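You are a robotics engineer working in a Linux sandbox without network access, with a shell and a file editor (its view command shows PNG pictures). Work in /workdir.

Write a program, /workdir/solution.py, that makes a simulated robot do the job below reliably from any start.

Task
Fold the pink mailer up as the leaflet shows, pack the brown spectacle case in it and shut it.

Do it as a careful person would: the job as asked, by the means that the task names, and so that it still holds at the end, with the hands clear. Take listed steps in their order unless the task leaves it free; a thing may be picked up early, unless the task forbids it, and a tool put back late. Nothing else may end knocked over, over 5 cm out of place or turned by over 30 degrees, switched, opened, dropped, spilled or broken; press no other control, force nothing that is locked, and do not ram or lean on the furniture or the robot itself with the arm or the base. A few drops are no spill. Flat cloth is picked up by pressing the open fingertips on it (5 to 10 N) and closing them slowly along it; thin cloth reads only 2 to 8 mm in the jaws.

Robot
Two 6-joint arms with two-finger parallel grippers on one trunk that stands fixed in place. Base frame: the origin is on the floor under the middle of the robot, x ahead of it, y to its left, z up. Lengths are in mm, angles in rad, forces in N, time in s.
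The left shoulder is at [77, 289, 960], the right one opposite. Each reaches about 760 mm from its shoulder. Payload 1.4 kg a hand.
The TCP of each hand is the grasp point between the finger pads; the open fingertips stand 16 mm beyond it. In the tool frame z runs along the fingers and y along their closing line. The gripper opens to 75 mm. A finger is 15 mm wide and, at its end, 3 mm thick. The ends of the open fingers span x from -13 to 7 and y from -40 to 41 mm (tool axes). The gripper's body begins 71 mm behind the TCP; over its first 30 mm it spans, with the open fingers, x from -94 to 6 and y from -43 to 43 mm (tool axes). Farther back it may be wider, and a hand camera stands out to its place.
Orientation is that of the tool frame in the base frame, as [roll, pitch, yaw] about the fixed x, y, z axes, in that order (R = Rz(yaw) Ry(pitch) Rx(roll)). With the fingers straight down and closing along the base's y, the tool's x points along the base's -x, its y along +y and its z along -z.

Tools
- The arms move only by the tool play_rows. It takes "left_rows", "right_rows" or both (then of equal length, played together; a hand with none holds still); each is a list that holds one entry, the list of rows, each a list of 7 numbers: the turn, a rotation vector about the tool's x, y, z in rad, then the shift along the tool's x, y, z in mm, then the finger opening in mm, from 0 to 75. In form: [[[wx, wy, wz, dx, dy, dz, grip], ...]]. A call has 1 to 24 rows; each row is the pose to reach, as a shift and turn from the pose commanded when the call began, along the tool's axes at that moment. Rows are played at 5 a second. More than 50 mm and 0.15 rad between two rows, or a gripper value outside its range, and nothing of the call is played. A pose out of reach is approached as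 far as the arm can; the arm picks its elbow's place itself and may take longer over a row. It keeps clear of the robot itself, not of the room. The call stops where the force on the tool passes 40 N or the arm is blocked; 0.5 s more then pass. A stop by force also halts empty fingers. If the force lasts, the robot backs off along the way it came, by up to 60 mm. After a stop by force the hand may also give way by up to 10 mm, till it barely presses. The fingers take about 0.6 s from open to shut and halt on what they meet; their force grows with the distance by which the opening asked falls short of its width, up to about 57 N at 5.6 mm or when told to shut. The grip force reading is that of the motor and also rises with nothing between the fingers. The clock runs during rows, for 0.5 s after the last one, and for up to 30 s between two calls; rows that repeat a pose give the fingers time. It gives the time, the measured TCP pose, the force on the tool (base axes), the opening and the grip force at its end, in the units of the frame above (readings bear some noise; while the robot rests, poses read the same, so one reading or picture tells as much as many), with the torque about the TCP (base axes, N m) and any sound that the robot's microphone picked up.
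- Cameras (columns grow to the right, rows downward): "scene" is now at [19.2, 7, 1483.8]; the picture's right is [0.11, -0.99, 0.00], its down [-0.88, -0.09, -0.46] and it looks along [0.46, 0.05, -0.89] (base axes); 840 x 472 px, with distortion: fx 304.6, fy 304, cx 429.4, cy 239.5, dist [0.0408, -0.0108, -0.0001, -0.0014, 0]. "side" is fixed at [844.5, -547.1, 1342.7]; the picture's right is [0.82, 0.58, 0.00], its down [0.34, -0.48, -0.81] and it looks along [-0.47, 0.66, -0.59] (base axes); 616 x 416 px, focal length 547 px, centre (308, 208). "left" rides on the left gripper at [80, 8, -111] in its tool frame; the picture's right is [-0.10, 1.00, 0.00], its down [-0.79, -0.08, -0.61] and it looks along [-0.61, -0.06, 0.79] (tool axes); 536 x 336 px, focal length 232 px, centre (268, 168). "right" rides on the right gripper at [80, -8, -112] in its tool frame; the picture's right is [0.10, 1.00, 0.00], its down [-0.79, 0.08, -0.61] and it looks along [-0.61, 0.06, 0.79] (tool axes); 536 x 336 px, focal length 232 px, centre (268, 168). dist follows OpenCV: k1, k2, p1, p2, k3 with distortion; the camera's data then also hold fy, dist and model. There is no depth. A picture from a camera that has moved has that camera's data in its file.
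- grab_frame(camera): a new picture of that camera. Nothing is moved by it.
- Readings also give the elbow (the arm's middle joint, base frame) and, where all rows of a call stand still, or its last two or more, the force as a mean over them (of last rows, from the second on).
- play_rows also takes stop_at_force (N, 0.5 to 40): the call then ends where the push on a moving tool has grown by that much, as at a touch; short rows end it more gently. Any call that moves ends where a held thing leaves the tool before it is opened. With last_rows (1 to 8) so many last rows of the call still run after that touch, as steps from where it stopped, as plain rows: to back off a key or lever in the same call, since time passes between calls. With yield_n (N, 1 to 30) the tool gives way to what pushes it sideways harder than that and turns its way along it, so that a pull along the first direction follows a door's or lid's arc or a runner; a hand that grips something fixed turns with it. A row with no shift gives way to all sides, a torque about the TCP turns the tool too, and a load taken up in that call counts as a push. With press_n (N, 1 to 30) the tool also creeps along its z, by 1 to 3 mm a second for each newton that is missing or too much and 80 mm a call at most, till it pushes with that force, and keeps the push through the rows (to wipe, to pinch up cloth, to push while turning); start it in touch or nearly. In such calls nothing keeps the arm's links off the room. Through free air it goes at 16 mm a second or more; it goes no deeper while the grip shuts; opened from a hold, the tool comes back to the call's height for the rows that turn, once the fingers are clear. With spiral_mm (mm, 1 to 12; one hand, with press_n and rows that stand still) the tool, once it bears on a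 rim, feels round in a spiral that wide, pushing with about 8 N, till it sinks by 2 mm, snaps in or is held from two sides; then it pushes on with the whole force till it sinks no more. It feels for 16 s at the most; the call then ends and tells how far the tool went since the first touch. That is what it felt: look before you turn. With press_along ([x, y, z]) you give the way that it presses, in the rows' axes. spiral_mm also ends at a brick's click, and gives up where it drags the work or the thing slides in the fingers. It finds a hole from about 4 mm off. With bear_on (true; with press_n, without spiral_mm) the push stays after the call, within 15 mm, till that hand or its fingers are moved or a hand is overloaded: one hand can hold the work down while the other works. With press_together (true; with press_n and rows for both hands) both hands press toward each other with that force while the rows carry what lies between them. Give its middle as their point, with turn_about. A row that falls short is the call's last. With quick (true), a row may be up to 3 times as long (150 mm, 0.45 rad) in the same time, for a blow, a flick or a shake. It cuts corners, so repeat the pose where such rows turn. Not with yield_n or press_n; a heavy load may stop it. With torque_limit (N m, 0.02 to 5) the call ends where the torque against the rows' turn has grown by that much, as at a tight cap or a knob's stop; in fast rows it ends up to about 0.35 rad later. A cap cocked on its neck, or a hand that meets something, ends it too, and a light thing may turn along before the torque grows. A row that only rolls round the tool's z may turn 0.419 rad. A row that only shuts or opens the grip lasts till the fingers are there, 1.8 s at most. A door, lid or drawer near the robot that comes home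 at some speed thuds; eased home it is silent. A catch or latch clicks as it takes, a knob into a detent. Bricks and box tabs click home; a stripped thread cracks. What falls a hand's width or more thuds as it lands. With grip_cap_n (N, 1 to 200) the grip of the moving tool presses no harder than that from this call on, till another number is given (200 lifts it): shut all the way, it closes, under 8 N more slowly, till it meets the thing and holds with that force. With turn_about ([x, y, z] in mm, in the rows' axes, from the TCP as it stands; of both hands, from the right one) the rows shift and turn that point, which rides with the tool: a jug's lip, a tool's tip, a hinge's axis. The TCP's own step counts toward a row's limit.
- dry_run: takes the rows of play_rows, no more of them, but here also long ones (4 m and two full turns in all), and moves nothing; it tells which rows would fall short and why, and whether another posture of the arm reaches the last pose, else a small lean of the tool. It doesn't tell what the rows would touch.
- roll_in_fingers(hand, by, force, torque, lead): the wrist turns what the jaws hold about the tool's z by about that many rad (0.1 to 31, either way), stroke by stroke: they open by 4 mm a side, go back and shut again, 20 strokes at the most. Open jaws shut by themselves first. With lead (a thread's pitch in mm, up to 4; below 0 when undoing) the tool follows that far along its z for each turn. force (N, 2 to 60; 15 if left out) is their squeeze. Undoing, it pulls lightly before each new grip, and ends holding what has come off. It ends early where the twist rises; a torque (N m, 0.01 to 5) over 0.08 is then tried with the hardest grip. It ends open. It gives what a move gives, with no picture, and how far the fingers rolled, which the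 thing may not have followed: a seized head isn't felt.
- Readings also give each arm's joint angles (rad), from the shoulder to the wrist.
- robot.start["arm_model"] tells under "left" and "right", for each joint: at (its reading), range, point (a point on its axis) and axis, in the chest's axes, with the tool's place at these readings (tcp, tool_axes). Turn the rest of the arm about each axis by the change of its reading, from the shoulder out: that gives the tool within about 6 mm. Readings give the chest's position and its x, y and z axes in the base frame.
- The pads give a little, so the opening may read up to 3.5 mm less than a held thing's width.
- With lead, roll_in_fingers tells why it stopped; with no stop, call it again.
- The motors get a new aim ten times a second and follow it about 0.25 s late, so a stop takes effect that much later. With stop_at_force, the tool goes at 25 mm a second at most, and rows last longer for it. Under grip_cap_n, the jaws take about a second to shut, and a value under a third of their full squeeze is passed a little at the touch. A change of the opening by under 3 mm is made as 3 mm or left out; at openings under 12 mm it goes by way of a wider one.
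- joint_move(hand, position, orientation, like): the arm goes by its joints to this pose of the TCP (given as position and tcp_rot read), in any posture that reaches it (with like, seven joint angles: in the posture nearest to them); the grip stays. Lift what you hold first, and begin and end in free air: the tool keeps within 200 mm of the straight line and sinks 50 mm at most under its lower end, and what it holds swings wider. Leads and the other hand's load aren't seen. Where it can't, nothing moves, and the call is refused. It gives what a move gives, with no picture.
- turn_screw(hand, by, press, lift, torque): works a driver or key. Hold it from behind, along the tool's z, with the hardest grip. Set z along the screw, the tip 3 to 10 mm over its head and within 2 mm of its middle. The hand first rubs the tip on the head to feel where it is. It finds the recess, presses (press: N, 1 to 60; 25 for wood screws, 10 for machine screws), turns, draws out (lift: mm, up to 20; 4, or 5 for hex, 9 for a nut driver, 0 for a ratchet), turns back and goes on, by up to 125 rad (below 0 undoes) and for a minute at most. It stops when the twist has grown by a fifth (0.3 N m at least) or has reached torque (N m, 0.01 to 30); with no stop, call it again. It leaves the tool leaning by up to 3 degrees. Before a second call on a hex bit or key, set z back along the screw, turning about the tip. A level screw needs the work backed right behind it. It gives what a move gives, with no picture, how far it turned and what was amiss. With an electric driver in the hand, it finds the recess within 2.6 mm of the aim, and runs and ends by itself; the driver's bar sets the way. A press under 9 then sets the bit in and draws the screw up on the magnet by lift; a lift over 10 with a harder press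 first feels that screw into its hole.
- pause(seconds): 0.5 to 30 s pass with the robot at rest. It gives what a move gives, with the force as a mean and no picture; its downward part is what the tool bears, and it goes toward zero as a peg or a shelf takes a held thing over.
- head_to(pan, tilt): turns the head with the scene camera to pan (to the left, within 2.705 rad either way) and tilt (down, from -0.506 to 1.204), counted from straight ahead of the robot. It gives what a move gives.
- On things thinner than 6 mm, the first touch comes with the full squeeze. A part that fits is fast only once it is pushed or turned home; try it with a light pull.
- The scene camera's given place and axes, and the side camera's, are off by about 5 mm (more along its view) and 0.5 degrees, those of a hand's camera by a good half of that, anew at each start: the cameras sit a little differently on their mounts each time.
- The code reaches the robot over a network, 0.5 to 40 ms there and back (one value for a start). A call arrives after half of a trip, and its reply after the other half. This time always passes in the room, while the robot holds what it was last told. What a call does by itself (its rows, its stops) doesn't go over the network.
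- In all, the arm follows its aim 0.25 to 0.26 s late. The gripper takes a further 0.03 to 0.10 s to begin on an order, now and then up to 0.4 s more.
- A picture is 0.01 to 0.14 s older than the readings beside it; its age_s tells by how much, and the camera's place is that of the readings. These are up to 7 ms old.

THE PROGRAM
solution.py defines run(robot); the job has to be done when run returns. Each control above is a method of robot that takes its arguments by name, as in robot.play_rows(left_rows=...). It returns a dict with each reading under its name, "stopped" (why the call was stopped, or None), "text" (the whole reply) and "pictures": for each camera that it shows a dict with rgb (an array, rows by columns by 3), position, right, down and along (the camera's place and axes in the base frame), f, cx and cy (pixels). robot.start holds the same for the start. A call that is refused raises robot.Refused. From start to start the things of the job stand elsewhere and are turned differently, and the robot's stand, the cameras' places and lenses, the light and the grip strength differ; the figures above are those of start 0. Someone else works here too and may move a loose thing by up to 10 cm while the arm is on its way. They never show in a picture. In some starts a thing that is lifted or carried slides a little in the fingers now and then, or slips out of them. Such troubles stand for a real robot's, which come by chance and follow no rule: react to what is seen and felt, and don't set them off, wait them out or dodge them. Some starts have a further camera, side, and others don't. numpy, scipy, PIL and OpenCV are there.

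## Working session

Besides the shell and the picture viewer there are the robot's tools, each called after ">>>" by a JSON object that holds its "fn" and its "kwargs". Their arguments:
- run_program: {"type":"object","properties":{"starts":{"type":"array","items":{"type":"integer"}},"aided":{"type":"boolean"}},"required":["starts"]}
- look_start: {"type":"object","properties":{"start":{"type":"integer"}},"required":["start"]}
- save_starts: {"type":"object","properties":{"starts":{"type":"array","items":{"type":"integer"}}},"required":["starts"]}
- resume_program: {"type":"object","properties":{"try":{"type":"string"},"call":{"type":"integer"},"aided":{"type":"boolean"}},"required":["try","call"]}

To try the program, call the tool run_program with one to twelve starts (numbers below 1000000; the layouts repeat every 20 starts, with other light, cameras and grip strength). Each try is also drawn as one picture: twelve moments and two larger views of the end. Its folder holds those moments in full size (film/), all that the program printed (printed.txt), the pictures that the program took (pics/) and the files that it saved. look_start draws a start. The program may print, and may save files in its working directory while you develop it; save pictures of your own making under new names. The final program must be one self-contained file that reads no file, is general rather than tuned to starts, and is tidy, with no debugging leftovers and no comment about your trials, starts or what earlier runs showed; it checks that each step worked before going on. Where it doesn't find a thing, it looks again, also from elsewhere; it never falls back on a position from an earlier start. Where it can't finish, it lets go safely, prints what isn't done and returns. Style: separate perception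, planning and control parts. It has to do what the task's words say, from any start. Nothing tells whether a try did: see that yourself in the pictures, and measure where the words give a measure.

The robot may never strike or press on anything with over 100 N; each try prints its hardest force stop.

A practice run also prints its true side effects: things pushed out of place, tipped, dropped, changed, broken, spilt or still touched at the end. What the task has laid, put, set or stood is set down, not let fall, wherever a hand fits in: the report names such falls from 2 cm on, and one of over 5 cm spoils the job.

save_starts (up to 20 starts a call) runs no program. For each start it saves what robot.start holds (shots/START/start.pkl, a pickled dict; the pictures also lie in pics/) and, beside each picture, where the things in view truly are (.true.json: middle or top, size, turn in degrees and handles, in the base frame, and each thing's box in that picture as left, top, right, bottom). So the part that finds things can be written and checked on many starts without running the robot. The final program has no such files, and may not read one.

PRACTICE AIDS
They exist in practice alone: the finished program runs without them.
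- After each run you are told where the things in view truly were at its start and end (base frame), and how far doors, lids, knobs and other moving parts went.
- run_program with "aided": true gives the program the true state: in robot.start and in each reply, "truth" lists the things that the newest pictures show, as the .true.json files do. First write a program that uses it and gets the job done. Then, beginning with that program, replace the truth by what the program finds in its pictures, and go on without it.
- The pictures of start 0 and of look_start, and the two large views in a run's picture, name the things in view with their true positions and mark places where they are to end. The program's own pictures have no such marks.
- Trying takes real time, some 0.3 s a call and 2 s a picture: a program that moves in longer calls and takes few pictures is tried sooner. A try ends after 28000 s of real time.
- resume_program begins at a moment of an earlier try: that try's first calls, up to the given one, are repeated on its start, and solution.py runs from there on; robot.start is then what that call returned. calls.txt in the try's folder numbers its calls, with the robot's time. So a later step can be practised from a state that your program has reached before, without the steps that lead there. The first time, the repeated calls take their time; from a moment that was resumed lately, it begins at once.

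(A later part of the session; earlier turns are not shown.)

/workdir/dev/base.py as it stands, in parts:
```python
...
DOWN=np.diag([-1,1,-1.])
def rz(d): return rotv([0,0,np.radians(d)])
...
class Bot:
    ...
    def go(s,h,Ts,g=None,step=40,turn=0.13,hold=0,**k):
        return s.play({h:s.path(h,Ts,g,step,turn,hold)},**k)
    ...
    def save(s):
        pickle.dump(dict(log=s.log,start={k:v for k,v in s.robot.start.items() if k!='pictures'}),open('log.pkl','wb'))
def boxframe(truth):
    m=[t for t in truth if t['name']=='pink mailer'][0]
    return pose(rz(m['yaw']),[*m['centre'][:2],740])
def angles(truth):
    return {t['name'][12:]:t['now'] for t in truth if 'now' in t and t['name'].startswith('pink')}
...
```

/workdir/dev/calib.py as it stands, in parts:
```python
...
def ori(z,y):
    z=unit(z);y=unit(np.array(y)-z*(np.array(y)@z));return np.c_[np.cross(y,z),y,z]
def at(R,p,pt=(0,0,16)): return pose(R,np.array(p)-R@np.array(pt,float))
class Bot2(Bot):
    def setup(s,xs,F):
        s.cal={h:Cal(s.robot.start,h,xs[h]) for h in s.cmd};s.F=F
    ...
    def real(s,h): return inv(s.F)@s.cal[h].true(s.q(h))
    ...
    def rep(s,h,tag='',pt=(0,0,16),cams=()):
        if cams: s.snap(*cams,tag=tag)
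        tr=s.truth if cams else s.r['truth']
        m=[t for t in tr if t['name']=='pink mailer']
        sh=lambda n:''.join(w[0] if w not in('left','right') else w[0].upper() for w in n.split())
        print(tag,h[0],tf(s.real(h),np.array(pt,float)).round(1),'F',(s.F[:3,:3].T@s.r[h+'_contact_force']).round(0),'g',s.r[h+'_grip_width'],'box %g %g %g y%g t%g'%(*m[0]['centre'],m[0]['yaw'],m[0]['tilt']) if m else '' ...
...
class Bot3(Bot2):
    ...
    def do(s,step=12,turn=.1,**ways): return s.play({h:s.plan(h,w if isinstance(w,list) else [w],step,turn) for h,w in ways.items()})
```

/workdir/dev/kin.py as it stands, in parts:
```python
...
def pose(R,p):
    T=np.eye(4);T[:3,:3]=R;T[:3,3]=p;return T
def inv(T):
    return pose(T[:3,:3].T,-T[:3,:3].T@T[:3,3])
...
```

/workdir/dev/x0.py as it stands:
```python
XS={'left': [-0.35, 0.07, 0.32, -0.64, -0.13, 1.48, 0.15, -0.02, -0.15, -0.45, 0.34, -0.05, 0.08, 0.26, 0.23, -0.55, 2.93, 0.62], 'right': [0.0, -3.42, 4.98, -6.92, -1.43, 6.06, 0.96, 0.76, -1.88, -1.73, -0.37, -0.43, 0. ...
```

>>> {"fn": "run_program", "kwargs": {"starts": [0], "aided": true}}

```text
start 0: the program ran to its end; ended at 26 s after 27 calls; force stops 0; side effects: sale mailer is still touched; picture: runs/012_start0/film.png
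truly, at the start (base frame, mm): pink mailer middle [401.0, 27.0, 741.0], turned -80.0 degrees; brown spectacle case middle [606.0, -123.0, 756.0], turned -175.0 degrees; pink mailer inside top [405.0, 28.0, 743.0], turned -80.0 degrees; pink mailer left front ear middle [301.0, 131.0, 741.0], turned to -0.0 degrees (shut 90.0, open 0.0); pink mailer left outer wall middle [380.0, 149.0, 741.0], turned to -0.0 degrees (shut 90.0, open 0.0); pink mailer front wall middle [321.0, 13.0, 741.0], turned to 0.0 degrees (shut 90.0, open 0.0); pink mailer left wall top middle [375.0, 178.0, 741.0], turned to 0.0 degrees (shut 90.0, open 0.0); pink mailer left inner wall middle [370.0, 206.0, 741.0], turned to 0.0 degrees (shut 90.0, open 0.0); pink mailer right front ear middle [342.0, -105.0, 741.0], turned to -0.0 degrees (shut 90.0, open 0.0); pink mailer left back ear middle [460.0, 159.0, 741.0], turned to 0.0 degrees (shut 90.0, open 0.0); pink mailer right wall top middle [428.0, -123.0, 741.0], turned to 0.0 degrees (shut 90.0, open 0.0); pink mailer right outer wall middle [423.0, -95.0, 741.0], turned to -0.0 degrees (shut 90.0, open 0.0); pink mailer back wall middle [482.0, 41.0, 741.0], turned to -0.0 degrees (shut 90.0, open 0.0); pink mailer right inner wall middle [433.0, -151.0, 741.0], turned to 0.0 degrees (shut 90.0, open 0.0); pink mailer left lid wing middle [544.0, 159.0, 741.0], turned to 0.0 degrees (shut 90.0, open 0.0); pink mailer right back ear middle [501.0, -77.0, 741.0], turned to 0.0 degrees (shut 90.0, open 0.0)
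truly, at the end (base frame, mm): pink mailer middle [401.0, 27.0, 741.0], turned -80.0 degrees; brown spectacle case middle [606.0, -123.0, 756.0], turned -175.0 degrees; pink mailer inside top [405.0, 28.0, 743.0], turned -80.0 degrees; pink mailer right outer wall middle [423.0, -95.0, 741.0], turned to 0.0 degrees (shut 90.0, open 0.0); pink mailer left outer wall middle [380.0, 149.0, 742.0], turned to 0.0 degrees (shut 90.0, open 0.0); pink mailer left wall top middle [375.0, 178.0, 742.0], turned to 0.3 degrees (shut 90.0, open 0.0); pink mailer left inner wall middle [370.0, 206.0, 742.0], turned to 0.5 degrees (shut 90.0, open 0.0); pink mailer right wall top middle [428.0, -123.0, 741.0], turned to -0.0 degrees (shut 90.0, open 0.0); pink mailer right front ear middle [342.0, -105.0, 742.0], turned to 0.0 degrees (shut 90.0, open 0.0); pink mailer left back ear middle [460.0, 159.0, 742.0], turned to 0.0 degrees (shut 90.0, open 0.0); pink mailer right back ear middle [501.0, -77.0, 741.0], turned to 0.0 degrees (shut 90.0, open 0.0); pink mailer left front ear middle [301.0, 131.0, 742.0], turned to -0.0 degrees (shut 90.0, open 0.0); pink mailer right inner wall middle [433.0, -151.0, 741.0], turned to -0.0 degrees (shut 90.0, open 0.0); pink mailer front wall middle [321.0, 13.0, 742.0], turned to 0.0 degrees (shut 90.0, open 0.0); pink mailer back wall middle [482.0, 41.0, 741.0], turned to 0.0 degrees (shut 90.0, open 0.0); pink mailer right lid wing middle [581.0, -48.0, 741.0], turned to 0.0 degrees (shut 90.0, open 0.0)
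truly, parts that move: pink mailer left front ear turns from 90 (shut) to 0 (open) degrees: -0 at the start, -0 to -0 on the way, -0 at the end; pink mailer left outer wall turns from 90 (shut) to 0 (open) degrees: -0 at the start, -0 to 6.9 on the way, 0 at the end; pink mailer front wall turns from 90 (shut) to 0 (open) degrees: 0 at the start, 0 to 0 on the way, 0 at the end; pink mailer left wall top turns from 90 (shut) to 0 (open) degrees: 0 at the start, 0 to 5.9 on the way, 0.3 at the end; pink mailer left inner wall turns from 90 (shut) to 0 (open) degrees: 0 at the start, 0 to 5.4 on the way, 0.5 at the end; pink mailer right front ear turns from 90 (shut) to 0 (open) degrees: -0 at the start, -0 to -0 on the way, 0 at the end; pink mailer left back ear turns from 90 (shut) to 0 (open) degrees: 0 at the start, 0 to 0 on the way, 0 at the end; pink mailer right wall top turns from 90 (shut) to 0 (open) degrees: 0 at the start, 0 to 0 on the way, -0 at the end
hold r [76.  -2.   1.9] F [ 1.  1. 13.] g 0.0 box 401 27 741 y-80 t0 
down l [-215.3   -0.9    0.1] F [-0.  0.  2.] g 75.1 box 401 27 741 y-80 t0 
push l [-203.3   -0.1   -0.8] F [-5. -2.  2.] g 75.1 box 401 27 741 y-80 t0 
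lift l [-200.8    0.8   21.2] F [-4.  0. -1.] g 75.1 box 401 27 741 y-80 t0 Liw=5.1 Low=6.5 Lwt=5.6
tilt30 l [-200.8    0.5   23.1] F [-1.  1. -0.] g 75.1 box 401 27 741 y-80 t0 Liw=5.4 Low=6.9 Lwt=5.9
tilt50 l [-192.9   -0.8   25.2] F [ 1. -2.  0.] g 75.1 box 401 27 741 y-80 t0 Liw=0.5
in l [-183.1   -2.1   15.2] F [-0.  1.  1.] g 75.1 box 401 27 741 y-80 t0 Liw=0.5
15 l [-137.6   -2.2   10.7] F [-0.  1.  1.] g 75.1 box 401 27 741 y-80 t0 Liw=0.5
to30 l [-133.5    1.8   21.4] F [-1.  1. -1.] g 75.1 box 401 27 741 y-80 t0 Liw=0.5
off l [-140.5   -2.     6.1] F [ 1. -1.  1.] g 75.1 box 401 27 741 y-80 t0 Liw=0.5
to50 l [-124.7    1.1   34.5] F [-0. -2.  0.] g 75.1 box 401 27 741 y-80 t0 Liw=0.5
off l [-139.5   -1.3    7.2] F [ 1. -1.  1.] g 75.1 box 401 27 741 y-80 t0 Liw=0.5
to70 l [-111.6    0.2   40.1] F [-1. -2. -1.] g 75.1 box 401 27 741 y-80 t0 Liw=0.5
off l [-140.1   -1.2    6. ] F [0. 0. 2.] g 75.1 box 401 27 741 y-80 t0 Liw=0.5
```

```bash
cd /workdir/dev; cat > e9.py <<'E'
def run(robot):
    b=Bot3(robot);F0=pose(rz(-80),[401,27,740]);b.setup(XS,F0)
    F1=pose(rz(-47),[372,-62,740])
    b.go('right',pose(DOWN,[300,-400,950]))
    Rl=ori([.25,0,-1],[0,1,0]);Rl=Rl if Rl[0,0]<0 else Rl@rz(180)
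    H=at(Rl,[-50,5,2.8],(3,0,16))
    b.do(40,left=at(Rl,[-50,5,40]));b.do(left=[H,(H,[0,0,-10])]);b.rep('left','hold',cams=['side'])
    M=pose(np.eye(3),[0,0,0])
    F2=pose(rz(-80),[355,-30,740])
    b.do(8,.05,left=[(inv(F0)@F@H,[0,0,-10]) for F in(F2,F1)]);b.rep('left','dragged',cams=['side'])
    b.F=boxframe(b.truth);b.last={};print(b.F[:3,3])
    H=b.real('left');b.do(left=(H,[0,0,-12]))
    def R(t):
        R=ori([-.15,np.sin(np.radians(t)),-np.cos(np.radians(t))],[0,1,0]);return R if R[0,0]>0 else R@rz(180)
    G=40;sg=-np.sign(R(0)[1,1]);pt=(2,G/2*sg,16);X=65
    P=lambda y,z,t:at(R(t),[X,y,z],pt)
    b.do(40,right=(P(-130,60,35),None,G));b.do(right=[P(-130,-14,35),P(-108,-14,35)]);b.rep('right','under',pt,['side','right'])
    def arc(a,r=40): return P(-56.5-r*np.cos(np.radians(a)),r*np.sin(np.radians(a)),max(35-max(a-15,0)*.7,5))
    for a in(15,30,50,70,90,110,130,150):
        b.do(right=[(arc(k),None,G if a<60 else 0) for k in range(0,a+1,5)]);b.rep('right',f'to{a}',pt,['side'])
        b.do(right=[arc(k) for k in range(a,-11,-10)]);b.rep('right','off',pt,['side'])
        if angles(b.truth).get('front wall',9)<1 and a>60: return b.save()
        if a==50: pt=(2,0,16)
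    b.r=robot.pause(seconds=20);b.rep('left','   +20s',pt)
    b.save()
E
cat kin.py base.py model.py calib.py x0.py e9.py > ../solution.py
```

```text
(no output)
```

>>> {"fn": "run_program", "kwargs": {"starts": [0], "aided": true}}

```text
start 0: the program ran to its end; ended at 35 s after 27 calls; force stops 0; side effects: sale mailer is still touched; picture: runs/013_start0/film.png
truly, at the start (base frame, mm): pink mailer middle [401.0, 27.0, 741.0], turned -80.0 degrees; brown spectacle case middle [606.0, -123.0, 756.0], turned -175.0 degrees; pink mailer inside top [405.0, 28.0, 743.0], turned -80.0 degrees; pink mailer left front ear middle [301.0, 131.0, 741.0], turned to -0.0 degrees (shut 90.0, open 0.0); pink mailer left outer wall middle [380.0, 149.0, 741.0], turned to -0.0 degrees (shut 90.0, open 0.0); pink mailer front wall middle [321.0, 13.0, 741.0], turned to 0.0 degrees (shut 90.0, open 0.0); pink mailer left wall top middle [375.0, 178.0, 741.0], turned to 0.0 degrees (shut 90.0, open 0.0); pink mailer left inner wall middle [370.0, 206.0, 741.0], turned to 0.0 degrees (shut 90.0, open 0.0); pink mailer right front ear middle [342.0, -105.0, 741.0], turned to -0.0 degrees (shut 90.0, open 0.0); pink mailer left back ear middle [460.0, 159.0, 741.0], turned to 0.0 degrees (shut 90.0, open 0.0); pink mailer right wall top middle [428.0, -123.0, 741.0], turned to 0.0 degrees (shut 90.0, open 0.0); pink mailer right outer wall middle [423.0, -95.0, 741.0], turned to -0.0 degrees (shut 90.0, open 0.0); pink mailer back wall middle [482.0, 41.0, 741.0], turned to -0.0 degrees (shut 90.0, open 0.0); pink mailer right inner wall middle [433.0, -151.0, 741.0], turned to 0.0 degrees (shut 90.0, open 0.0); pink mailer left lid wing middle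 [544.0, 159.0, 741.0], turned to 0.0 degrees (shut 90.0, open 0.0); pink mailer right back ear middle [501.0, -77.0, 741.0], turned to 0.0 degrees (shut 90.0, open 0.0)
truly, at the end (base frame, mm): pink mailer middle [367.0, -26.0, 741.0], turned -72.0 degrees; brown spectacle case middle [606.0, -123.0, 756.0], turned -175.0 degrees; pink mailer inside top [371.0, -24.0, 743.0], turned -72.0 degrees; pink mailer right front ear middle [327.0, -164.0, 742.0], turned to 0.0 degrees (shut 90.0, open 0.0); pink mailer left outer wall middle [329.0, 92.0, 742.0], turned to 0.0 degrees (shut 90.0, open 0.0); pink mailer front wall middle [289.0, -51.0, 742.0], turned to 0.1 degrees (shut 90.0, open 0.0); pink mailer left front ear middle [254.0, 63.0, 742.0], turned to 0.0 degrees (shut 90.0, open 0.0); pink mailer left wall top middle [320.0, 120.0, 742.0], turned to -0.0 degrees (shut 90.0, open 0.0); pink mailer back wall middle [445.0, 0.0, 741.0], turned to -0.0 degrees (shut 90.0, open 0.0); pink mailer left back ear middle [407.0, 113.0, 742.0], turned to 0.0 degrees (shut 90.0, open 0.0); pink mailer left inner wall middle [311.0, 147.0, 742.0], turned to -0.0 degrees (shut 90.0, open 0.0); pink mailer right outer wall middle [405.0, -144.0, 742.0], turned to 0.3 degrees (shut 90.0, open 0.0); pink mailer right wall top middle [414.0, -171.0, 742.0], turned to 0.0 degrees (shut 90.0, open 0.0); pink mailer right inner wall middle [423.0, -198.0, 742.0], turned to 0.0 degrees (shut 90.0, open 0.0); pink mailer left lid wing middle [491.0, 125.0, 742.0], turned to 0.0 degrees (shut 90.0, open 0.0); pink mailer lid middle [522.0, 24.0, 741.0], turned to 0.0 degrees (shut 90.0, open 0.0)
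truly, parts that move: pink mailer left front ear turns from 90 (shut) to 0 (open) degrees: -0 at the start, -0 to -0 on the way, 0 at the end; pink mailer left outer wall turns from 90 (shut) to 0 (open) degrees: -0 at the start, -0 to -0 on the way, 0 at the end; pink mailer front wall turns from 90 (shut) to 0 (open) degrees: 0 at the start, 0 to 0.1 on the way, 0.1 at the end; pink mailer left wall top turns from 90 (shut) to 0 (open) degrees: 0 at the start, 0 to 0 on the way, -0 at the end; pink mailer left inner wall turns from 90 (shut) to 0 (open) degrees: 0 at the start, 0 to 0 on the way, -0 at the end; pink mailer right front ear turns from 90 (shut) to 0 (open) degrees: -0 at the start, -0 to -0 on the way, 0 at the end; pink mailer left back ear turns from 90 (shut) to 0 (open) degrees: 0 at the start, 0 to 0 on the way, 0 at the end; pink mailer right wall top turns from 90 (shut) to 0 (open) degrees: 0 at the start, 0 to 0 on the way, 0 at the end
hold l [-48.4   2.3   2.4] F [-1. -1. 11.] g 75.1 box 401 27 741 y-80 t0 
dragged l [ -3.8 -63.    5.3] F [-6.  3. 16.] g 74.5 box 367 -26 742 y-72 t0 
[367. -26. 740.]
  !! None ["right hand out of reach, approached as far as the arm can: row 7 (row 7: the arm would meet the robot's body; short by 4.0 mm and 0.0 rad)"]
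under r [  64.2 -127.    -7.3] F [-1. -0.  3.] g 39.2 box 367 -26 742 y-72 t0 
to15 r [  67.9 -119.7   15.7] F [-0. -1. -2.] g 39.2 box 367 -26 742 y-72 t0 
off r [  70.5 -125.9   -2.3] F [0. 1. 1.] g 39.2 box 367 -26 742 y-72 t0 
to30 r [  68.4 -117.3   22.6] F [-0. -1.  1.] g 39.2 box 367 -26 742 y-72 t0 
off r [  68.9 -121.8   -5. ] F [ 0. -2.  2.] g 39.2 box 367 -26 742 y-72 t0 
  !! None ['right hand out of reach, approached as far as the arm can: row 10 (row 10: the arm would meet the other arm; short by 6.0 mm and 0.087 rad)']
to50 r [  68.6 -114.3   27.3] F [ 0. -1.  0.] g 39.2 box 367 -26 742 y-72 t0 
  !! None ["right hand out of reach, approached as far as the arm can: row 8 (row 8: the arm would meet the robot's body; short by 7.0 mm and 0.052 rad)"]
off r [  69.4 -125.5    6. ] F [1. 1. 3.] g 39.2 box 367 -26 741 y-72 t0 
  !! None ["right hand out of reach, approached as far as the arm can: row 1 (row 1: the arm would meet the robot's body; short by 12.0 mm and 0.017 rad)"]
to70 r [  71.2 -109.    18.9] F [0. 1. 2.] g 20.0 box 367 -26 741 y-72 t0 
  !! None ["right hand out of reach, approached as far as the arm can: row 2 (row 2: the arm would meet the robot's body; short by 8.0 mm and 0.017 rad)"]
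off r [  71.3 -109.    18.8] F [1. 2. 1.] g 0.0 box 367 -26 741 y-72 t0
```

```bash
cd /workdir/dev; ls -la; cat kin.py base.py model.py calib.py x0.py
```

```text
total 100
drwxr-xr-x 2 agent agent 4096 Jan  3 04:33 .
drwxr-xr-x 7 agent agent 4096 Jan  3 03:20 ..
-rw-r--r-- 1 agent agent 2934 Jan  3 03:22 base.py
-rw-r--r-- 1 agent agent 1672 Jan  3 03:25 cal.py
-rw-r--r-- 1 agent agent  541 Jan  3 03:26 cal0.py
-rw-r--r-- 1 agent agent 3717 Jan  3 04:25 calib.py
-rw-r--r-- 1 agent agent 1931 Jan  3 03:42 carve.py
-rw-r--r-- 1 agent agent 1711 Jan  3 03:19 e1.py
-rw-r--r-- 1 agent agent  907 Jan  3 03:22 e2.py
-rw-r--r-- 1 agent agent  884 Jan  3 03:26 e3.py
-rw-r--r-- 1 agent agent  657 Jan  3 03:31 e4.py
-rw-r--r-- 1 agent agent 1332 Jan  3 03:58 e5.py
-rw-r--r-- 1 agent agent 1066 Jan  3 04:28 e6.py
-rw-r--r-- 1 agent agent  806 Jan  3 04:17 e7.py
-rw-r--r-- 1 agent agent 1368 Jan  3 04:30 e8.py
-rw-r--r-- 1 agent agent 1500 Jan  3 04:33 e9.py
-rw-r--r-- 1 agent agent 3206 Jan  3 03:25 flatfit.py
-rw-r--r-- 1 agent agent  528 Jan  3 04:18 fr.py
-rw-r--r-- 1 agent agent 1665 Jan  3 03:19 kin.py
-rw-r--r-- 1 agent agent 2617 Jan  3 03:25 model.py
-rw-r--r-- 1 agent agent 1082 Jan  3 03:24 mont.py
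-rw-r--r-- 1 agent agent 1240 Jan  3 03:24 rect.py
-rw-r--r-- 1 agent agent  709 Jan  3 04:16 stiff.py
-rw-r--r-- 1 agent agent  947 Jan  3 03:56 top.py
-rw-r--r-- 1 agent agent  258 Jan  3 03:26 x0.py
import numpy as np
from scipy.spatial.transform import Rotation as Rot

def unit(v):
    v=np.asarray(v,float); return v/np.linalg.norm(v)
def rotv(v): return Rot.from_rotvec(v).as_matrix()
def pose(R,p):
    T=np.eye(4);T[:3,:3]=R;T[:3,3]=p;return T
def inv(T):
    return pose(T[:3,:3].T,-T[:3,:3].T@T[:3,3])
class Kin:
    J=[0,1,3,4,5,6]
    def __init__(s,start,side):
        m=start['arm_model'][side]
        C=np.array(start['chest axes']).T; c=np.array(start['chest position'])
        s.at=np.array(m['at'])[s.J]; s.rng=np.array(m['range'])[s.J]
        s.pt=np.array(m['point'])[s.J]@C.T+c
        s.ax=np.array([unit(C@a) for a in np.array(m['axis'])[s.J]])
        s.T0=pose(Rot.from_matrix(C@np.array(m['tool_axes']).T).as_matrix(),C@m['tcp']+c)
    def chain(s,q):
        T=np.eye(4);P=[];A=[]
        for i in range(6):
            P.append(T[:3,:3]@s.pt[i]+T[:3,3]);A.append(T[:3,:3]@s.ax[i])
            R=rotv(s.ax[i]*(q[i]-s.at[i]))
            T=T@pose(R,s.pt[i]-R@s.pt[i])
        return T@s.T0,np.array(P),np.array(A)
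    def fk(s,q): return s.chain(q)[0]
    def jac(s,q):
        T,P,A=s.chain(q)
        return T,np.vstack([np.cross(A,T[:3,3]-P).T,A.T])
    def ik(s,G,q,it=60):
        q=np.array(q,float);W=np.array([1,1,1,200,200,200.])
        for _ in range(it):
            T,J=s.jac(q)
            e=np.r_[G[:3,3]-T[:3,3],Rot.from_matrix(G[:3,:3]@T[:3,:3].T).as_rotvec()]*W
            if np.linalg.norm(e)<0.05:break
            J=J*W[:,None]
            dq=np.linalg.solve(J.T@J+25*np.eye(6),J.T@e)
            dq*=min(1,0.4/np.abs(dq).max())
            q=np.clip(q+dq,s.rng[:,0],s.rng[:,1])
        return q,np.linalg.norm(e)
import time,os,pickle
DOWN=np.diag([-1,1,-1.])
def rz(d): return rotv([0,0,np.radians(d)])
def ry(d): return rotv([0,np.radians(d),0])
def rx(d): return rotv([np.radians(d),0,0])
def rd(r,h): return pose(Rot.from_euler('xyz',r[h+'_tcp_rot']).as_matrix(),r[h+'_position'])
def lerp(A,B,t):
    w=Rot.from_matrix(A[:3,:3].T@B[:3,:3]).as_rotvec()
    return pose(A[:3,:3]@rotv(w*t),A[:3,3]+(B[:3,3]-A[:3,3])*t)
def gap(A,B): return np.linalg.norm(B[:3,3]-A[:3,3]),Rot.from_matrix(A[:3,:3].T@B[:3,:3]).magnitude()
class Bot:
    def __init__(s,robot):
        s.robot=robot; s.r=robot.start
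        s.cmd={h:rd(s.r,h) for h in('left','right')}; s.g={h:75 for h in s.cmd}
        s.log=[]
    def play(s,paths,**k):
        n=max(len(p) for p in paths.values())
        for i in range(0,n,24):
            a={}
            for h,p in paths.items():
                p=(p+[p[-1]]*n)[:n][i:i+24]
                rows=[]
                for T,g in p:
                    D=inv(s.cmd[h])@T
                    rows.append([*map(float,Rot.from_matrix(D[:3,:3]).as_rotvec()),*map(float,D[:3,3]),float(g)])
                a[h+'_rows']=[rows]; s.cmd[h],s.g[h]=p[-1]
            s.r=s.robot.play_rows(**a,**k)
            ex=[l for l in s.r['text'].split('\n') if not l.startswith(('clock','left_','right_','chest','head','left joints','right joints'))]
            if ex or s.r['stopped']: print('  !!',s.r['stopped'],ex)
        return s.r
    def path(s,h,Ts,g=None,step=40,turn=0.13,hold=0):
        A=s.cmd[h];g=s.g[h] if g is None else g;out=[]
        for B in Ts if isinstance(Ts,list) else [Ts]:
            d,a=gap(A,B);n=int(max(d/step,a/turn))+1
            out+=[(lerp(A,B,(i+1)/n),g) for i in range(n)];A=B
        return out+[out[-1]]*hold
    def go(s,h,Ts,g=None,step=40,turn=0.13,hold=0,**k):
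        return s.play({h:s.path(h,Ts,g,step,turn,hold)},**k)
    def snap(s,*cams,tag=''):
        for c in cams:
            r=s.robot.grab_frame(camera=c)
            s.log.append(dict(tag=tag,cam=c,pic=r['pictures'][c],truth=r.get('truth'),r={k:v for k,v in s.r.items() if k not in('pictures','text','truth')},cmd=dict(s.cmd)))
        s.truth=r.get('truth')
    def show(s,h,tag='',F=np.eye(4)):
        T=rd(s.r,h);c=s.cmd[h];Fi=inv(F)
        e=Rot.from_matrix(T[:3,:3]@c[:3,:3].T).as_rotvec(degrees=True)
        print(tag,h,'cmd',(Fi@c)[:3,3].round(1),'err',(Fi[:3,:3]@(T[:3,3]-c[:3,3])).round(1),(Fi[:3,:3]@e).round(1),'F',(Fi[:3,:3]@s.r[h+'_contact_force']).round(1),'g',s.r[h+'_grip_width'])
    def save(s):
        pickle.dump(dict(log=s.log,start={k:v for k,v in s.robot.start.items() if k!='pictures'}),open('log.pkl','wb'))
def boxframe(truth):
    m=[t for t in truth if t['name']=='pink mailer'][0]
    return pose(rz(m['yaw']),[*m['centre'][:2],740])
def angles(truth):
    return {t['name'][12:]:t['now'] for t in truth if 'now' in t and t['name'].startswith('pink')}
np.set_printoptions(suppress=True,linewidth=200)
import cv2
TH=2.8
def mirror(half): return [(x,y) for x,y in half]+[(-x,y) for x,y in half[::-1]]
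def panels():
    # name: parent, point on crease, axis, outline (flat blank)
    notch=[(10*np.sin(a),-108+10*np.cos(a)) for a in np.linspace(.3,np.pi/2,4)]
    P={'base':(None,None,None,mirror([(98,-56.5),(98,56.5)])),
       'front':('base',(0,-56.5),(-1,0),mirror(notch+[(95,-108),(95,-56.5)])),
       'back':('base',(0,56.5),(1,0),mirror([(95,56.5),(95,107.5)])),
       'lid':('back',(0,107.5),(1,0),mirror([(87.5,107.5),(87.5,217.5)])),
       'tuck':('lid',(0,217.5),(1,0),mirror([(84,217.5),(84,242),(82,251),(77,257.5),(70,261.5),(62,262.5)]))}
    ear=[(95,58.5),(146,59),(149,62),(149,90),(137,98),(124,104),(95,106.5)]
    wing=[(87.5,110.5),(100,115),(111,124),(124,142),(130.5,159),(130.5,196),(87.5,211)]
    for n,s in(('L',-1),('R',1)):
        f=lambda pts,t=1:[(s*x,t*y) for x,y in pts][::s*t]
        ax=(0,-s)
        P['outer'+n]=('base',(s*98,0),ax,f([(98,-56.5),(149.5,-56.5),(149.5,56.5),(98,56.5)]))
        P['top'+n]=('outer'+n,(s*149.5,0),ax,f([(149.5,-55),(156.5,-54),(156.5,54),(149.5,55)]))
        P['inner'+n]=('top'+n,(s*156.5,0),ax,f([(156.5,-54),(206.5,-51.5),(206.5,51.5),(156.5,54)]))
        P['fear'+n]=('front',(s*95,0),ax,f(ear,-1))
        P['bear'+n]=('back',(s*95,0),ax,f(ear))
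        P['wing'+n]=('lid',(s*87.5,0),ax,f(wing))
    return P
PAN=panels()
def panel_poses(ang):
    out={}
    for n,(par,pt,ax,_) in PAN.items():
        if par is None: out[n]=pose(np.eye(3),[0,0,TH/2]);continue
        R=rotv(np.array([*ax,0.])*np.radians(ang.get(n,0)));p=np.array([*pt,0.])
        out[n]=out[par]@pose(R,p-R@p)
    return out
def tf(T,P): return P@T[:3,:3].T+T[:3,3]
def campose(p): return pose(Rot.from_matrix(np.c_[p['right'],p['down'],p['along']]).as_matrix(),p['position'])
def project(p,Pc):
    z=np.maximum(Pc[...,2],1);x=Pc[...,0]/z;y=Pc[...,1]/z
    if 'dist' in p:
        k1,k2,p1,p2,_=p['dist'];r=np.minimum(x*x+y*y,4);g=1+k1*r+k2*r*r
        x,y=x*g+2*p1*x*y+p2*(r+2*x*x),y*g+p1*(r+2*y*y)+2*p2*x*y
    return np.stack([p['cx']+p['f']*x-.5,p['cy']+p.get('fy',p['f'])*y-.5],-1)
def draw(img,p,C,ang,S=1,col=(0,255,0)):
    for n,T in panel_poses(ang).items():
        pts=np.array([(x,y,TH/2) for x,y in PAN[n][3]]);pts=np.concatenate([np.linspace(a,b,6) for a,b in zip(pts,np.roll(pts,-1,0))])
        Pc=tf(inv(C)@T,pts);uv=(project(p,Pc)+.5)*S-.5
        for i in range(len(uv)-1):
            if Pc[i,2]>10 and Pc[i+1,2]>10 and np.abs(uv[i:i+2]).max()<5000: cv2.line(img,tuple((uv[i]*16).astype(int)),tuple((uv[i+1]*16).astype(int)),col,1,cv2.LINE_AA,4)
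from scipy.optimize import least_squares
def perr(A,B): return np.r_[A[:3,3]-B[:3,3],Rot.from_matrix(A[:3,:3]@B[:3,:3].T).as_rotvec(degrees=True)]
def delta(x): return pose(rotv(np.radians(x[:3])),x[3:])
class Cal:
    PRI=np.array([4]*6+[1]*6+[.3]*3+[2]*3)
    def __init__(s,start,h,x=None):
        s.K=Kin(start,h);s.x=np.zeros(18) if x is None else np.array(x);s.h=h
    def dq(s,q,x): return np.radians(x[:6]+x[6:12]*(q-s.K.at))
    def true(s,q,x=None):
        x=s.x if x is None else x
        return s.K.fk(q+s.dq(q,x))
    def fit(s,O):
        def res(x): return np.r_[np.ravel([perr(s.true(q,x)@X@delta(x[12:]),C)*[1,1,1,3,3,3] for q,X,C in O]),x/s.PRI]
        r=least_squares(res,s.x);s.x=r.x;return r.fun[:-18].reshape(-1,6).std(0)
    def cmd(s,T,q0):
        rng=s.K.rng;s.K.rng=rng*0+[-9,9]
        qt,e=s.K.ik(T,q0+s.dq(q0,s.x));s.K.rng=rng
        q=qt-s.dq(qt,s.x);q=qt-s.dq(q,s.x)
        if e>1 or (q<rng[:,0]).any() or (q>rng[:,1]).any(): print('  ## reach',s.h,round(e,1),q.round(2))
        return s.K.fk(q),q
def ori(z,y):
    z=unit(z);y=unit(np.array(y)-z*(np.array(y)@z));return np.c_[np.cross(y,z),y,z]
def at(R,p,pt=(0,0,16)): return pose(R,np.array(p)-R@np.array(pt,float))
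class Bot2(Bot):
    def setup(s,xs,F):
        s.cal={h:Cal(s.robot.start,h,xs[h]) for h in s.cmd};s.F=F
    def q(s,h):
        K=s.cal[h].K;return K.ik(rd(s.r,h),np.array(s.r[h+'_joint angles'])[K.J])[0]
    def real(s,h): return inv(s.F)@s.cal[h].true(s.q(h))
    def conv(s,h,Ts):
        q=s.q(h);out=[]
        for T in Ts if isinstance(Ts,list) else [Ts]:
            C,q=s.cal[h].cmd(s.F@T,q);out.append(C)
        return out
    def mv(s,h,Ts,g=None,**k): return s.go(h,s.conv(h,Ts),g,**k)
    def mv2(s,d,gs={},**k): return s.play({h:s.path(h,s.conv(h,T),gs.get(h),**k) for h,T in d.items()})
    def rep(s,h,tag='',pt=(0,0,16),cams=()):
        if cams: s.snap(*cams,tag=tag)
        tr=s.truth if cams else s.r['truth']
        m=[t for t in tr if t['name']=='pink mailer']
        sh=lambda n:''.join(w[0] if w not in('left','right') else w[0].upper() for w in n.split())
        print(tag,h[0],tf(s.real(h),np.array(pt,float)).round(1),'F',(s.F[:3,:3].T@s.r[h+'_contact_force']).round(0),'g',s.r[h+'_grip_width'],'box %g %g %g y%g t%g'%(*m[0]['centre'],m[0]['yaw'],m[0]['tilt']) if m else '',' '.join(f'{sh(k)}={v:g}' for k,v in sorted(angles(tr).items()) if abs(v)>.4))
KP=np.array([80,80,80,10,10,10.]);FR=np.radians([.25,.65,.45,.25,.32,.28]);BI=np.radians([0,.05,-.12,.03,-.03,0])
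class Bot3(Bot2):
    def plan(s,h,way,step=12,turn=.1):
        # way: list of (pose in the box frame, force, grip)
        c=s.cal[h];q=s.q(h);out=[];sg=np.zeros(6)
        if not hasattr(s,'last'): s.last={}
        A,f0=s.last.get(h,(s.real(h),np.zeros(3)));g0=s.g[h]
        for w in way:
            B,f,g=(list(w)+[None]*2)[:3] if isinstance(w,tuple) else (w,None,None)
            f=np.zeros(3) if f is None else np.array(f,float);g=g0 if g is None else g
            d,a=gap(A,B);n=int(max(d/step,a/turn,np.linalg.norm(f-f0)/4))+1
            for i in range(n):
                t=(i+1)/n;T=lerp(A,B,t);_,q2=c.cmd(s.F@T,q)
                sg=np.where(np.abs(q2-q)>.001,np.sign(q2-q),sg);q=q2
                _,J=c.K.jac(q);dq=J[:3].T@(s.F[:3,:3]@(f0+(f-f0)*t))/1000/KP
                out.append((c.K.fk(q+dq+FR*sg+BI),g0+(g-g0)*t))
            A,f0,g0=B,f,g
        s.last[h]=(A,f0)
        res=[];P=s.cmd[h]
        for T,g in out:
            d,a=gap(P,T);n=int(max(d/48,a/.145))+1
            res+=[(lerp(P,T,(i+1)/n),g) for i in range(n)];P=T
        return res
    def do(s,step=12,turn=.1,**ways): return s.play({h:s.plan(h,w if isinstance(w,list) else [w],step,turn) for h,w in ways.items()})
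XS={'left': [-0.35, 0.07, 0.32, -0.64, -0.13, 1.48, 0.15, -0.02, -0.15, -0.45, 0.34, -0.05, 0.08, 0.26, 0.23, -0.55, 2.93, 0.62], 'right': [0.0, -3.42, 4.98, -6.92, -1.43, 6.06, 0.96, 0.76, -1.88, -1.73, -0.37, -0.43, 0.36, -0.15, 0.05, -1.75, -0.3, -3.02]}
```

```bash
cd /workdir/dev; cat flatfit.py e8.py e9.py; ls ../start0/pics ../runs
```

```text
for f in('kin','base','model'): exec(open(f'/workdir/dev/{f}.py').read())
from scipy.optimize import least_squares
from scipy.ndimage import map_coordinates
def outline():
    P=[];N=[]
    polys=[np.array(v[3],'f4') for v in PAN.values()]
    for pl in polys:
        for a,b in zip(pl,np.roll(pl,-1,0)):
            l=np.linalg.norm(b-a);n=np.array([b[1]-a[1],a[0]-b[0]])/l
            k=max(1,int(l/4))
            for t in (np.arange(k)+.5)/k:
                q=a+(b-a)*t
                if all(cv2.pointPolygonTest(o,tuple(map(float,q+n*d)),False)<0 for o in polys for d in(2,4.5)): P.append([*q,TH]);N.append([*n,0])
    for sx in(-1,1):
        for sy in(-1,1):
            for y in(21,25,29,33,37):
                pass
    return np.array(P),np.array(N)
OP,ON=outline()
def feats(rgb):
    a=cv2.GaussianBlur(rgb.astype('f4'),(0,0),.7)
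    return a
def measure(p,a,C,rng):
    uv=project(p,tf(inv(C),OP));n=project(p,tf(inv(C),OP+ON*.5))-uv
    t=project(p,tf(inv(C),OP+np.cross([0,0,1],ON)*.5))-uv;t/=np.linalg.norm(t,axis=1)[:,None]+1e-9
    n=n-(n*t).sum(1)[:,None]*t;n/=np.linalg.norm(n,axis=1)[:,None]+1e-9
    s=np.arange(-rng-3,rng+3.1,.5)
    Q=uv[:,None]+n[:,None]*s[None,:,None]
    pr=np.stack([map_coordinates(a[...,c],[Q[...,1],Q[...,0]],order=1,cval=np.nan) for c in range(3)],-1)
    pk=pr[...,0]-pr[...,1]*1.05
    ratio=pr[...,0]/(pr[...,1]+1);bl=pr[...,2]/(pr[...,1]+1)
    g=pk[:,4:-8]-pk[:,8:-4]
    ok=(ratio[:,:-12]>1.22)&(bl[:,:-12]>.85)&(pr[:,:-12,0]>80)&(ratio[:,12:]<1.18)&(pr[:,12:,1]>70)
    g=np.nan_to_num(g*ok)*np.exp(-.5*(s[6:-6]/rng)**2)
    i=g.argmax(1);good=g.max(1)>8
    w=np.nan_to_num(np.maximum(pk[:,5:-7]-pk[:,7:-5],0))*(np.abs(np.arange(g.shape[1])[None]-i[:,None])<=4)
    d=(w**2*s[6:-6]).sum(1)/((w**2).sum(1)+1e-9)
    return good,uv+n*d[:,None],n
def delta(x): return pose(rotv(x[:3]),x[3:])
def fit(p,C0):
    a=feats(p['rgb']);x=np.zeros(6)
    for rng in(25,15,8,4,3):
        good,m,n=measure(p,a,C0@delta(x),rng)
        def res(x): return np.r_[((project(p,tf(inv(C0@delta(x)),OP[good]))-m[good])*n[good]).sum(1),x[:3]/.07*rng/8,x[3:]/15*rng/8]
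        r=least_squares(res,x,loss='cauchy',f_scale=rng/6,x_scale=[.01]*3+[1]*3);x=r.x
    return C0@delta(x),good,r.fun[:-6],m,n
if __name__=='__main__':
    D=pickle.load(open('../runs/003_start0/log.pkl','rb'));L=D['log']
    F=pose(rz(-80),[401,27,740]);out=[]
    acc=np.zeros((len(OP),2))
    for l in L:
        if l['cam']=='side':continue
        p=l['pic'];h=l['cam'];C0=inv(F)@campose(p);C,good,res,m,n=fit(p,C0)
        T=rd(l['r'],h);X=inv(T)@campose(p);Tt=F@C@inv(X)
        print(h,good.sum(),np.median(np.abs(res)).round(2),'dp',(Tt[:3,3]-T[:3,3]).round(1),'dR',Rot.from_matrix(Tt[:3,:3]@T[:3,:3].T).as_rotvec(degrees=True).round(1),'dRtool',Rot.from_matrix(T[:3,:3].T@Tt[:3,:3]).as_rotvec(degrees=True).round(1),np.round(l['r'][h+'_joint angles'],2))
        out.append((l,C,good,m,n))
    print(X)
    pickle.dump(out,open('/tmp/fit.pkl','wb'))
    ims=[]
    for l,C,good,m,n in out[:4]:
        im=cv2.resize(l['pic']['rgb'],None,fx=1.6,fy=1.6);draw(im,l['pic'],C,{},1.6);ims.append(im)
    cv2.imwrite('/tmp/a.png',np.vstack([np.hstack(ims[:2]),np.hstack(ims[2:])])[...,::-1])
def run(robot):
    b=Bot3(robot);b.setup(XS,pose(rz(-80),[401,27,740]))
    Rr=ori([-.4,0,-1],[-1,0,0]);H=at(Rr,[75,0,2.8])
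    def R(t): return ori([np.sin(np.radians(t)),0,-np.cos(np.radians(t))],[-1,0,0])
    pt=(2,37.5,16);P=lambda x,z,t:at(R(t),[x,0,z],pt)
    b.do(40,right=(at(Rr,[75,0,60]),None,0),left=P(-216,50,6))
    b.do(right=[H,(H,[0,0,-12])],left=[P(-215,8,6),P(-214,0,6)]);b.rep('right','hold',cams=['side']);b.rep('left','down',pt)
    b.do(4,left=[(P(-206,0,6),[1,0,-1]),(P(-206,0,6),[5,0,-1])]);b.rep('left','push',pt)
    b.do(5,left=(P(-204,20,6),[5,0,1]));b.rep('left','lift',pt)
    b.do(5,left=(P(-203,22,30),[4,0,0]));b.rep('left','tilt30',pt)
    b.do(5,left=(P(-200,22,50),[3,0,0]));b.rep('left','tilt50',pt,['side','left'])
    b.do(5,left=(P(-185,15,55),[1,0,0]));b.rep('left','in',pt,['side','left'])
    def arc(a,r=42): return P(-98-r*np.cos(np.radians(a)),r*np.sin(np.radians(a)),max(55-max(a-15,0)*.7,5))
    b.do(8,left=arc(15));b.rep('left','15',pt,['side','left'])
    for a in(30,50,70,90,110,130,150):
        b.do(left=[arc(k) for k in range(20,a+1,10)]);b.rep('left',f'to{a}',pt,['side'])
        b.do(left=[arc(k) for k in range(a,9,-10)]);b.rep('left','off',pt,['side'])
        if angles(b.truth).get('left outer wall',9)<1 and a>60: return b.save()
    b.r=robot.pause(seconds=20);b.rep('left','   +20s',pt)
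    b.save()
def run(robot):
    b=Bot3(robot);F0=pose(rz(-80),[401,27,740]);b.setup(XS,F0)
    F1=pose(rz(-47),[372,-62,740])
    b.go('right',pose(DOWN,[300,-400,950]))
    Rl=ori([.25,0,-1],[0,1,0]);Rl=Rl if Rl[0,0]<0 else Rl@rz(180)
    H=at(Rl,[-50,5,2.8],(3,0,16))
    b.do(40,left=at(Rl,[-50,5,40]));b.do(left=[H,(H,[0,0,-10])]);b.rep('left','hold',cams=['side'])
    M=pose(np.eye(3),[0,0,0])
    F2=pose(rz(-80),[355,-30,740])
    b.do(8,.05,left=[(inv(F0)@F@H,[0,0,-10]) for F in(F2,F1)]);b.rep('left','dragged',cams=['side'])
    b.F=boxframe(b.truth);b.last={};print(b.F[:3,3])
    H=b.real('left');b.do(left=(H,[0,0,-12]))
    def R(t):
        R=ori([-.15,np.sin(np.radians(t)),-np.cos(np.radians(t))],[0,1,0]);return R if R[0,0]>0 else R@rz(180)
    G=40;sg=-np.sign(R(0)[1,1]);pt=(2,G/2*sg,16);X=65
    P=lambda y,z,t:at(R(t),[X,y,z],pt)
    b.do(40,right=(P(-130,60,35),None,G));b.do(right=[P(-130,-14,35),P(-108,-14,35)]);b.rep('right','under',pt,['side','right'])
    def arc(a,r=40): return P(-56.5-r*np.cos(np.radians(a)),r*np.sin(np.radians(a)),max(35-max(a-15,0)*.7,5))
    for a in(15,30,50,70,90,110,130,150):
        b.do(right=[(arc(k),None,G if a<60 else 0) for k in range(0,a+1,5)]);b.rep('right',f'to{a}',pt,['side'])
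        b.do(right=[arc(k) for k in range(a,-11,-10)]);b.rep('right','off',pt,['side'])
        if angles(b.truth).get('front wall',9)<1 and a>60: return b.save()
        if a==50: pt=(2,0,16)
    b.r=robot.pause(seconds=20);b.rep('left','   +20s',pt)
    b.save()
../runs:
002_start4
003_start0
004_start0
005_start0
006_start0
007_start0
008_start0
008_start23
008_start9
009_start0
010_start0
011_start0
012_start0
013_start0

../start0/pics:
000_left.json
000_left.png
000_right.json
000_right.png
000_scene.json
000_scene.png
000_side.json
000_side.png
```

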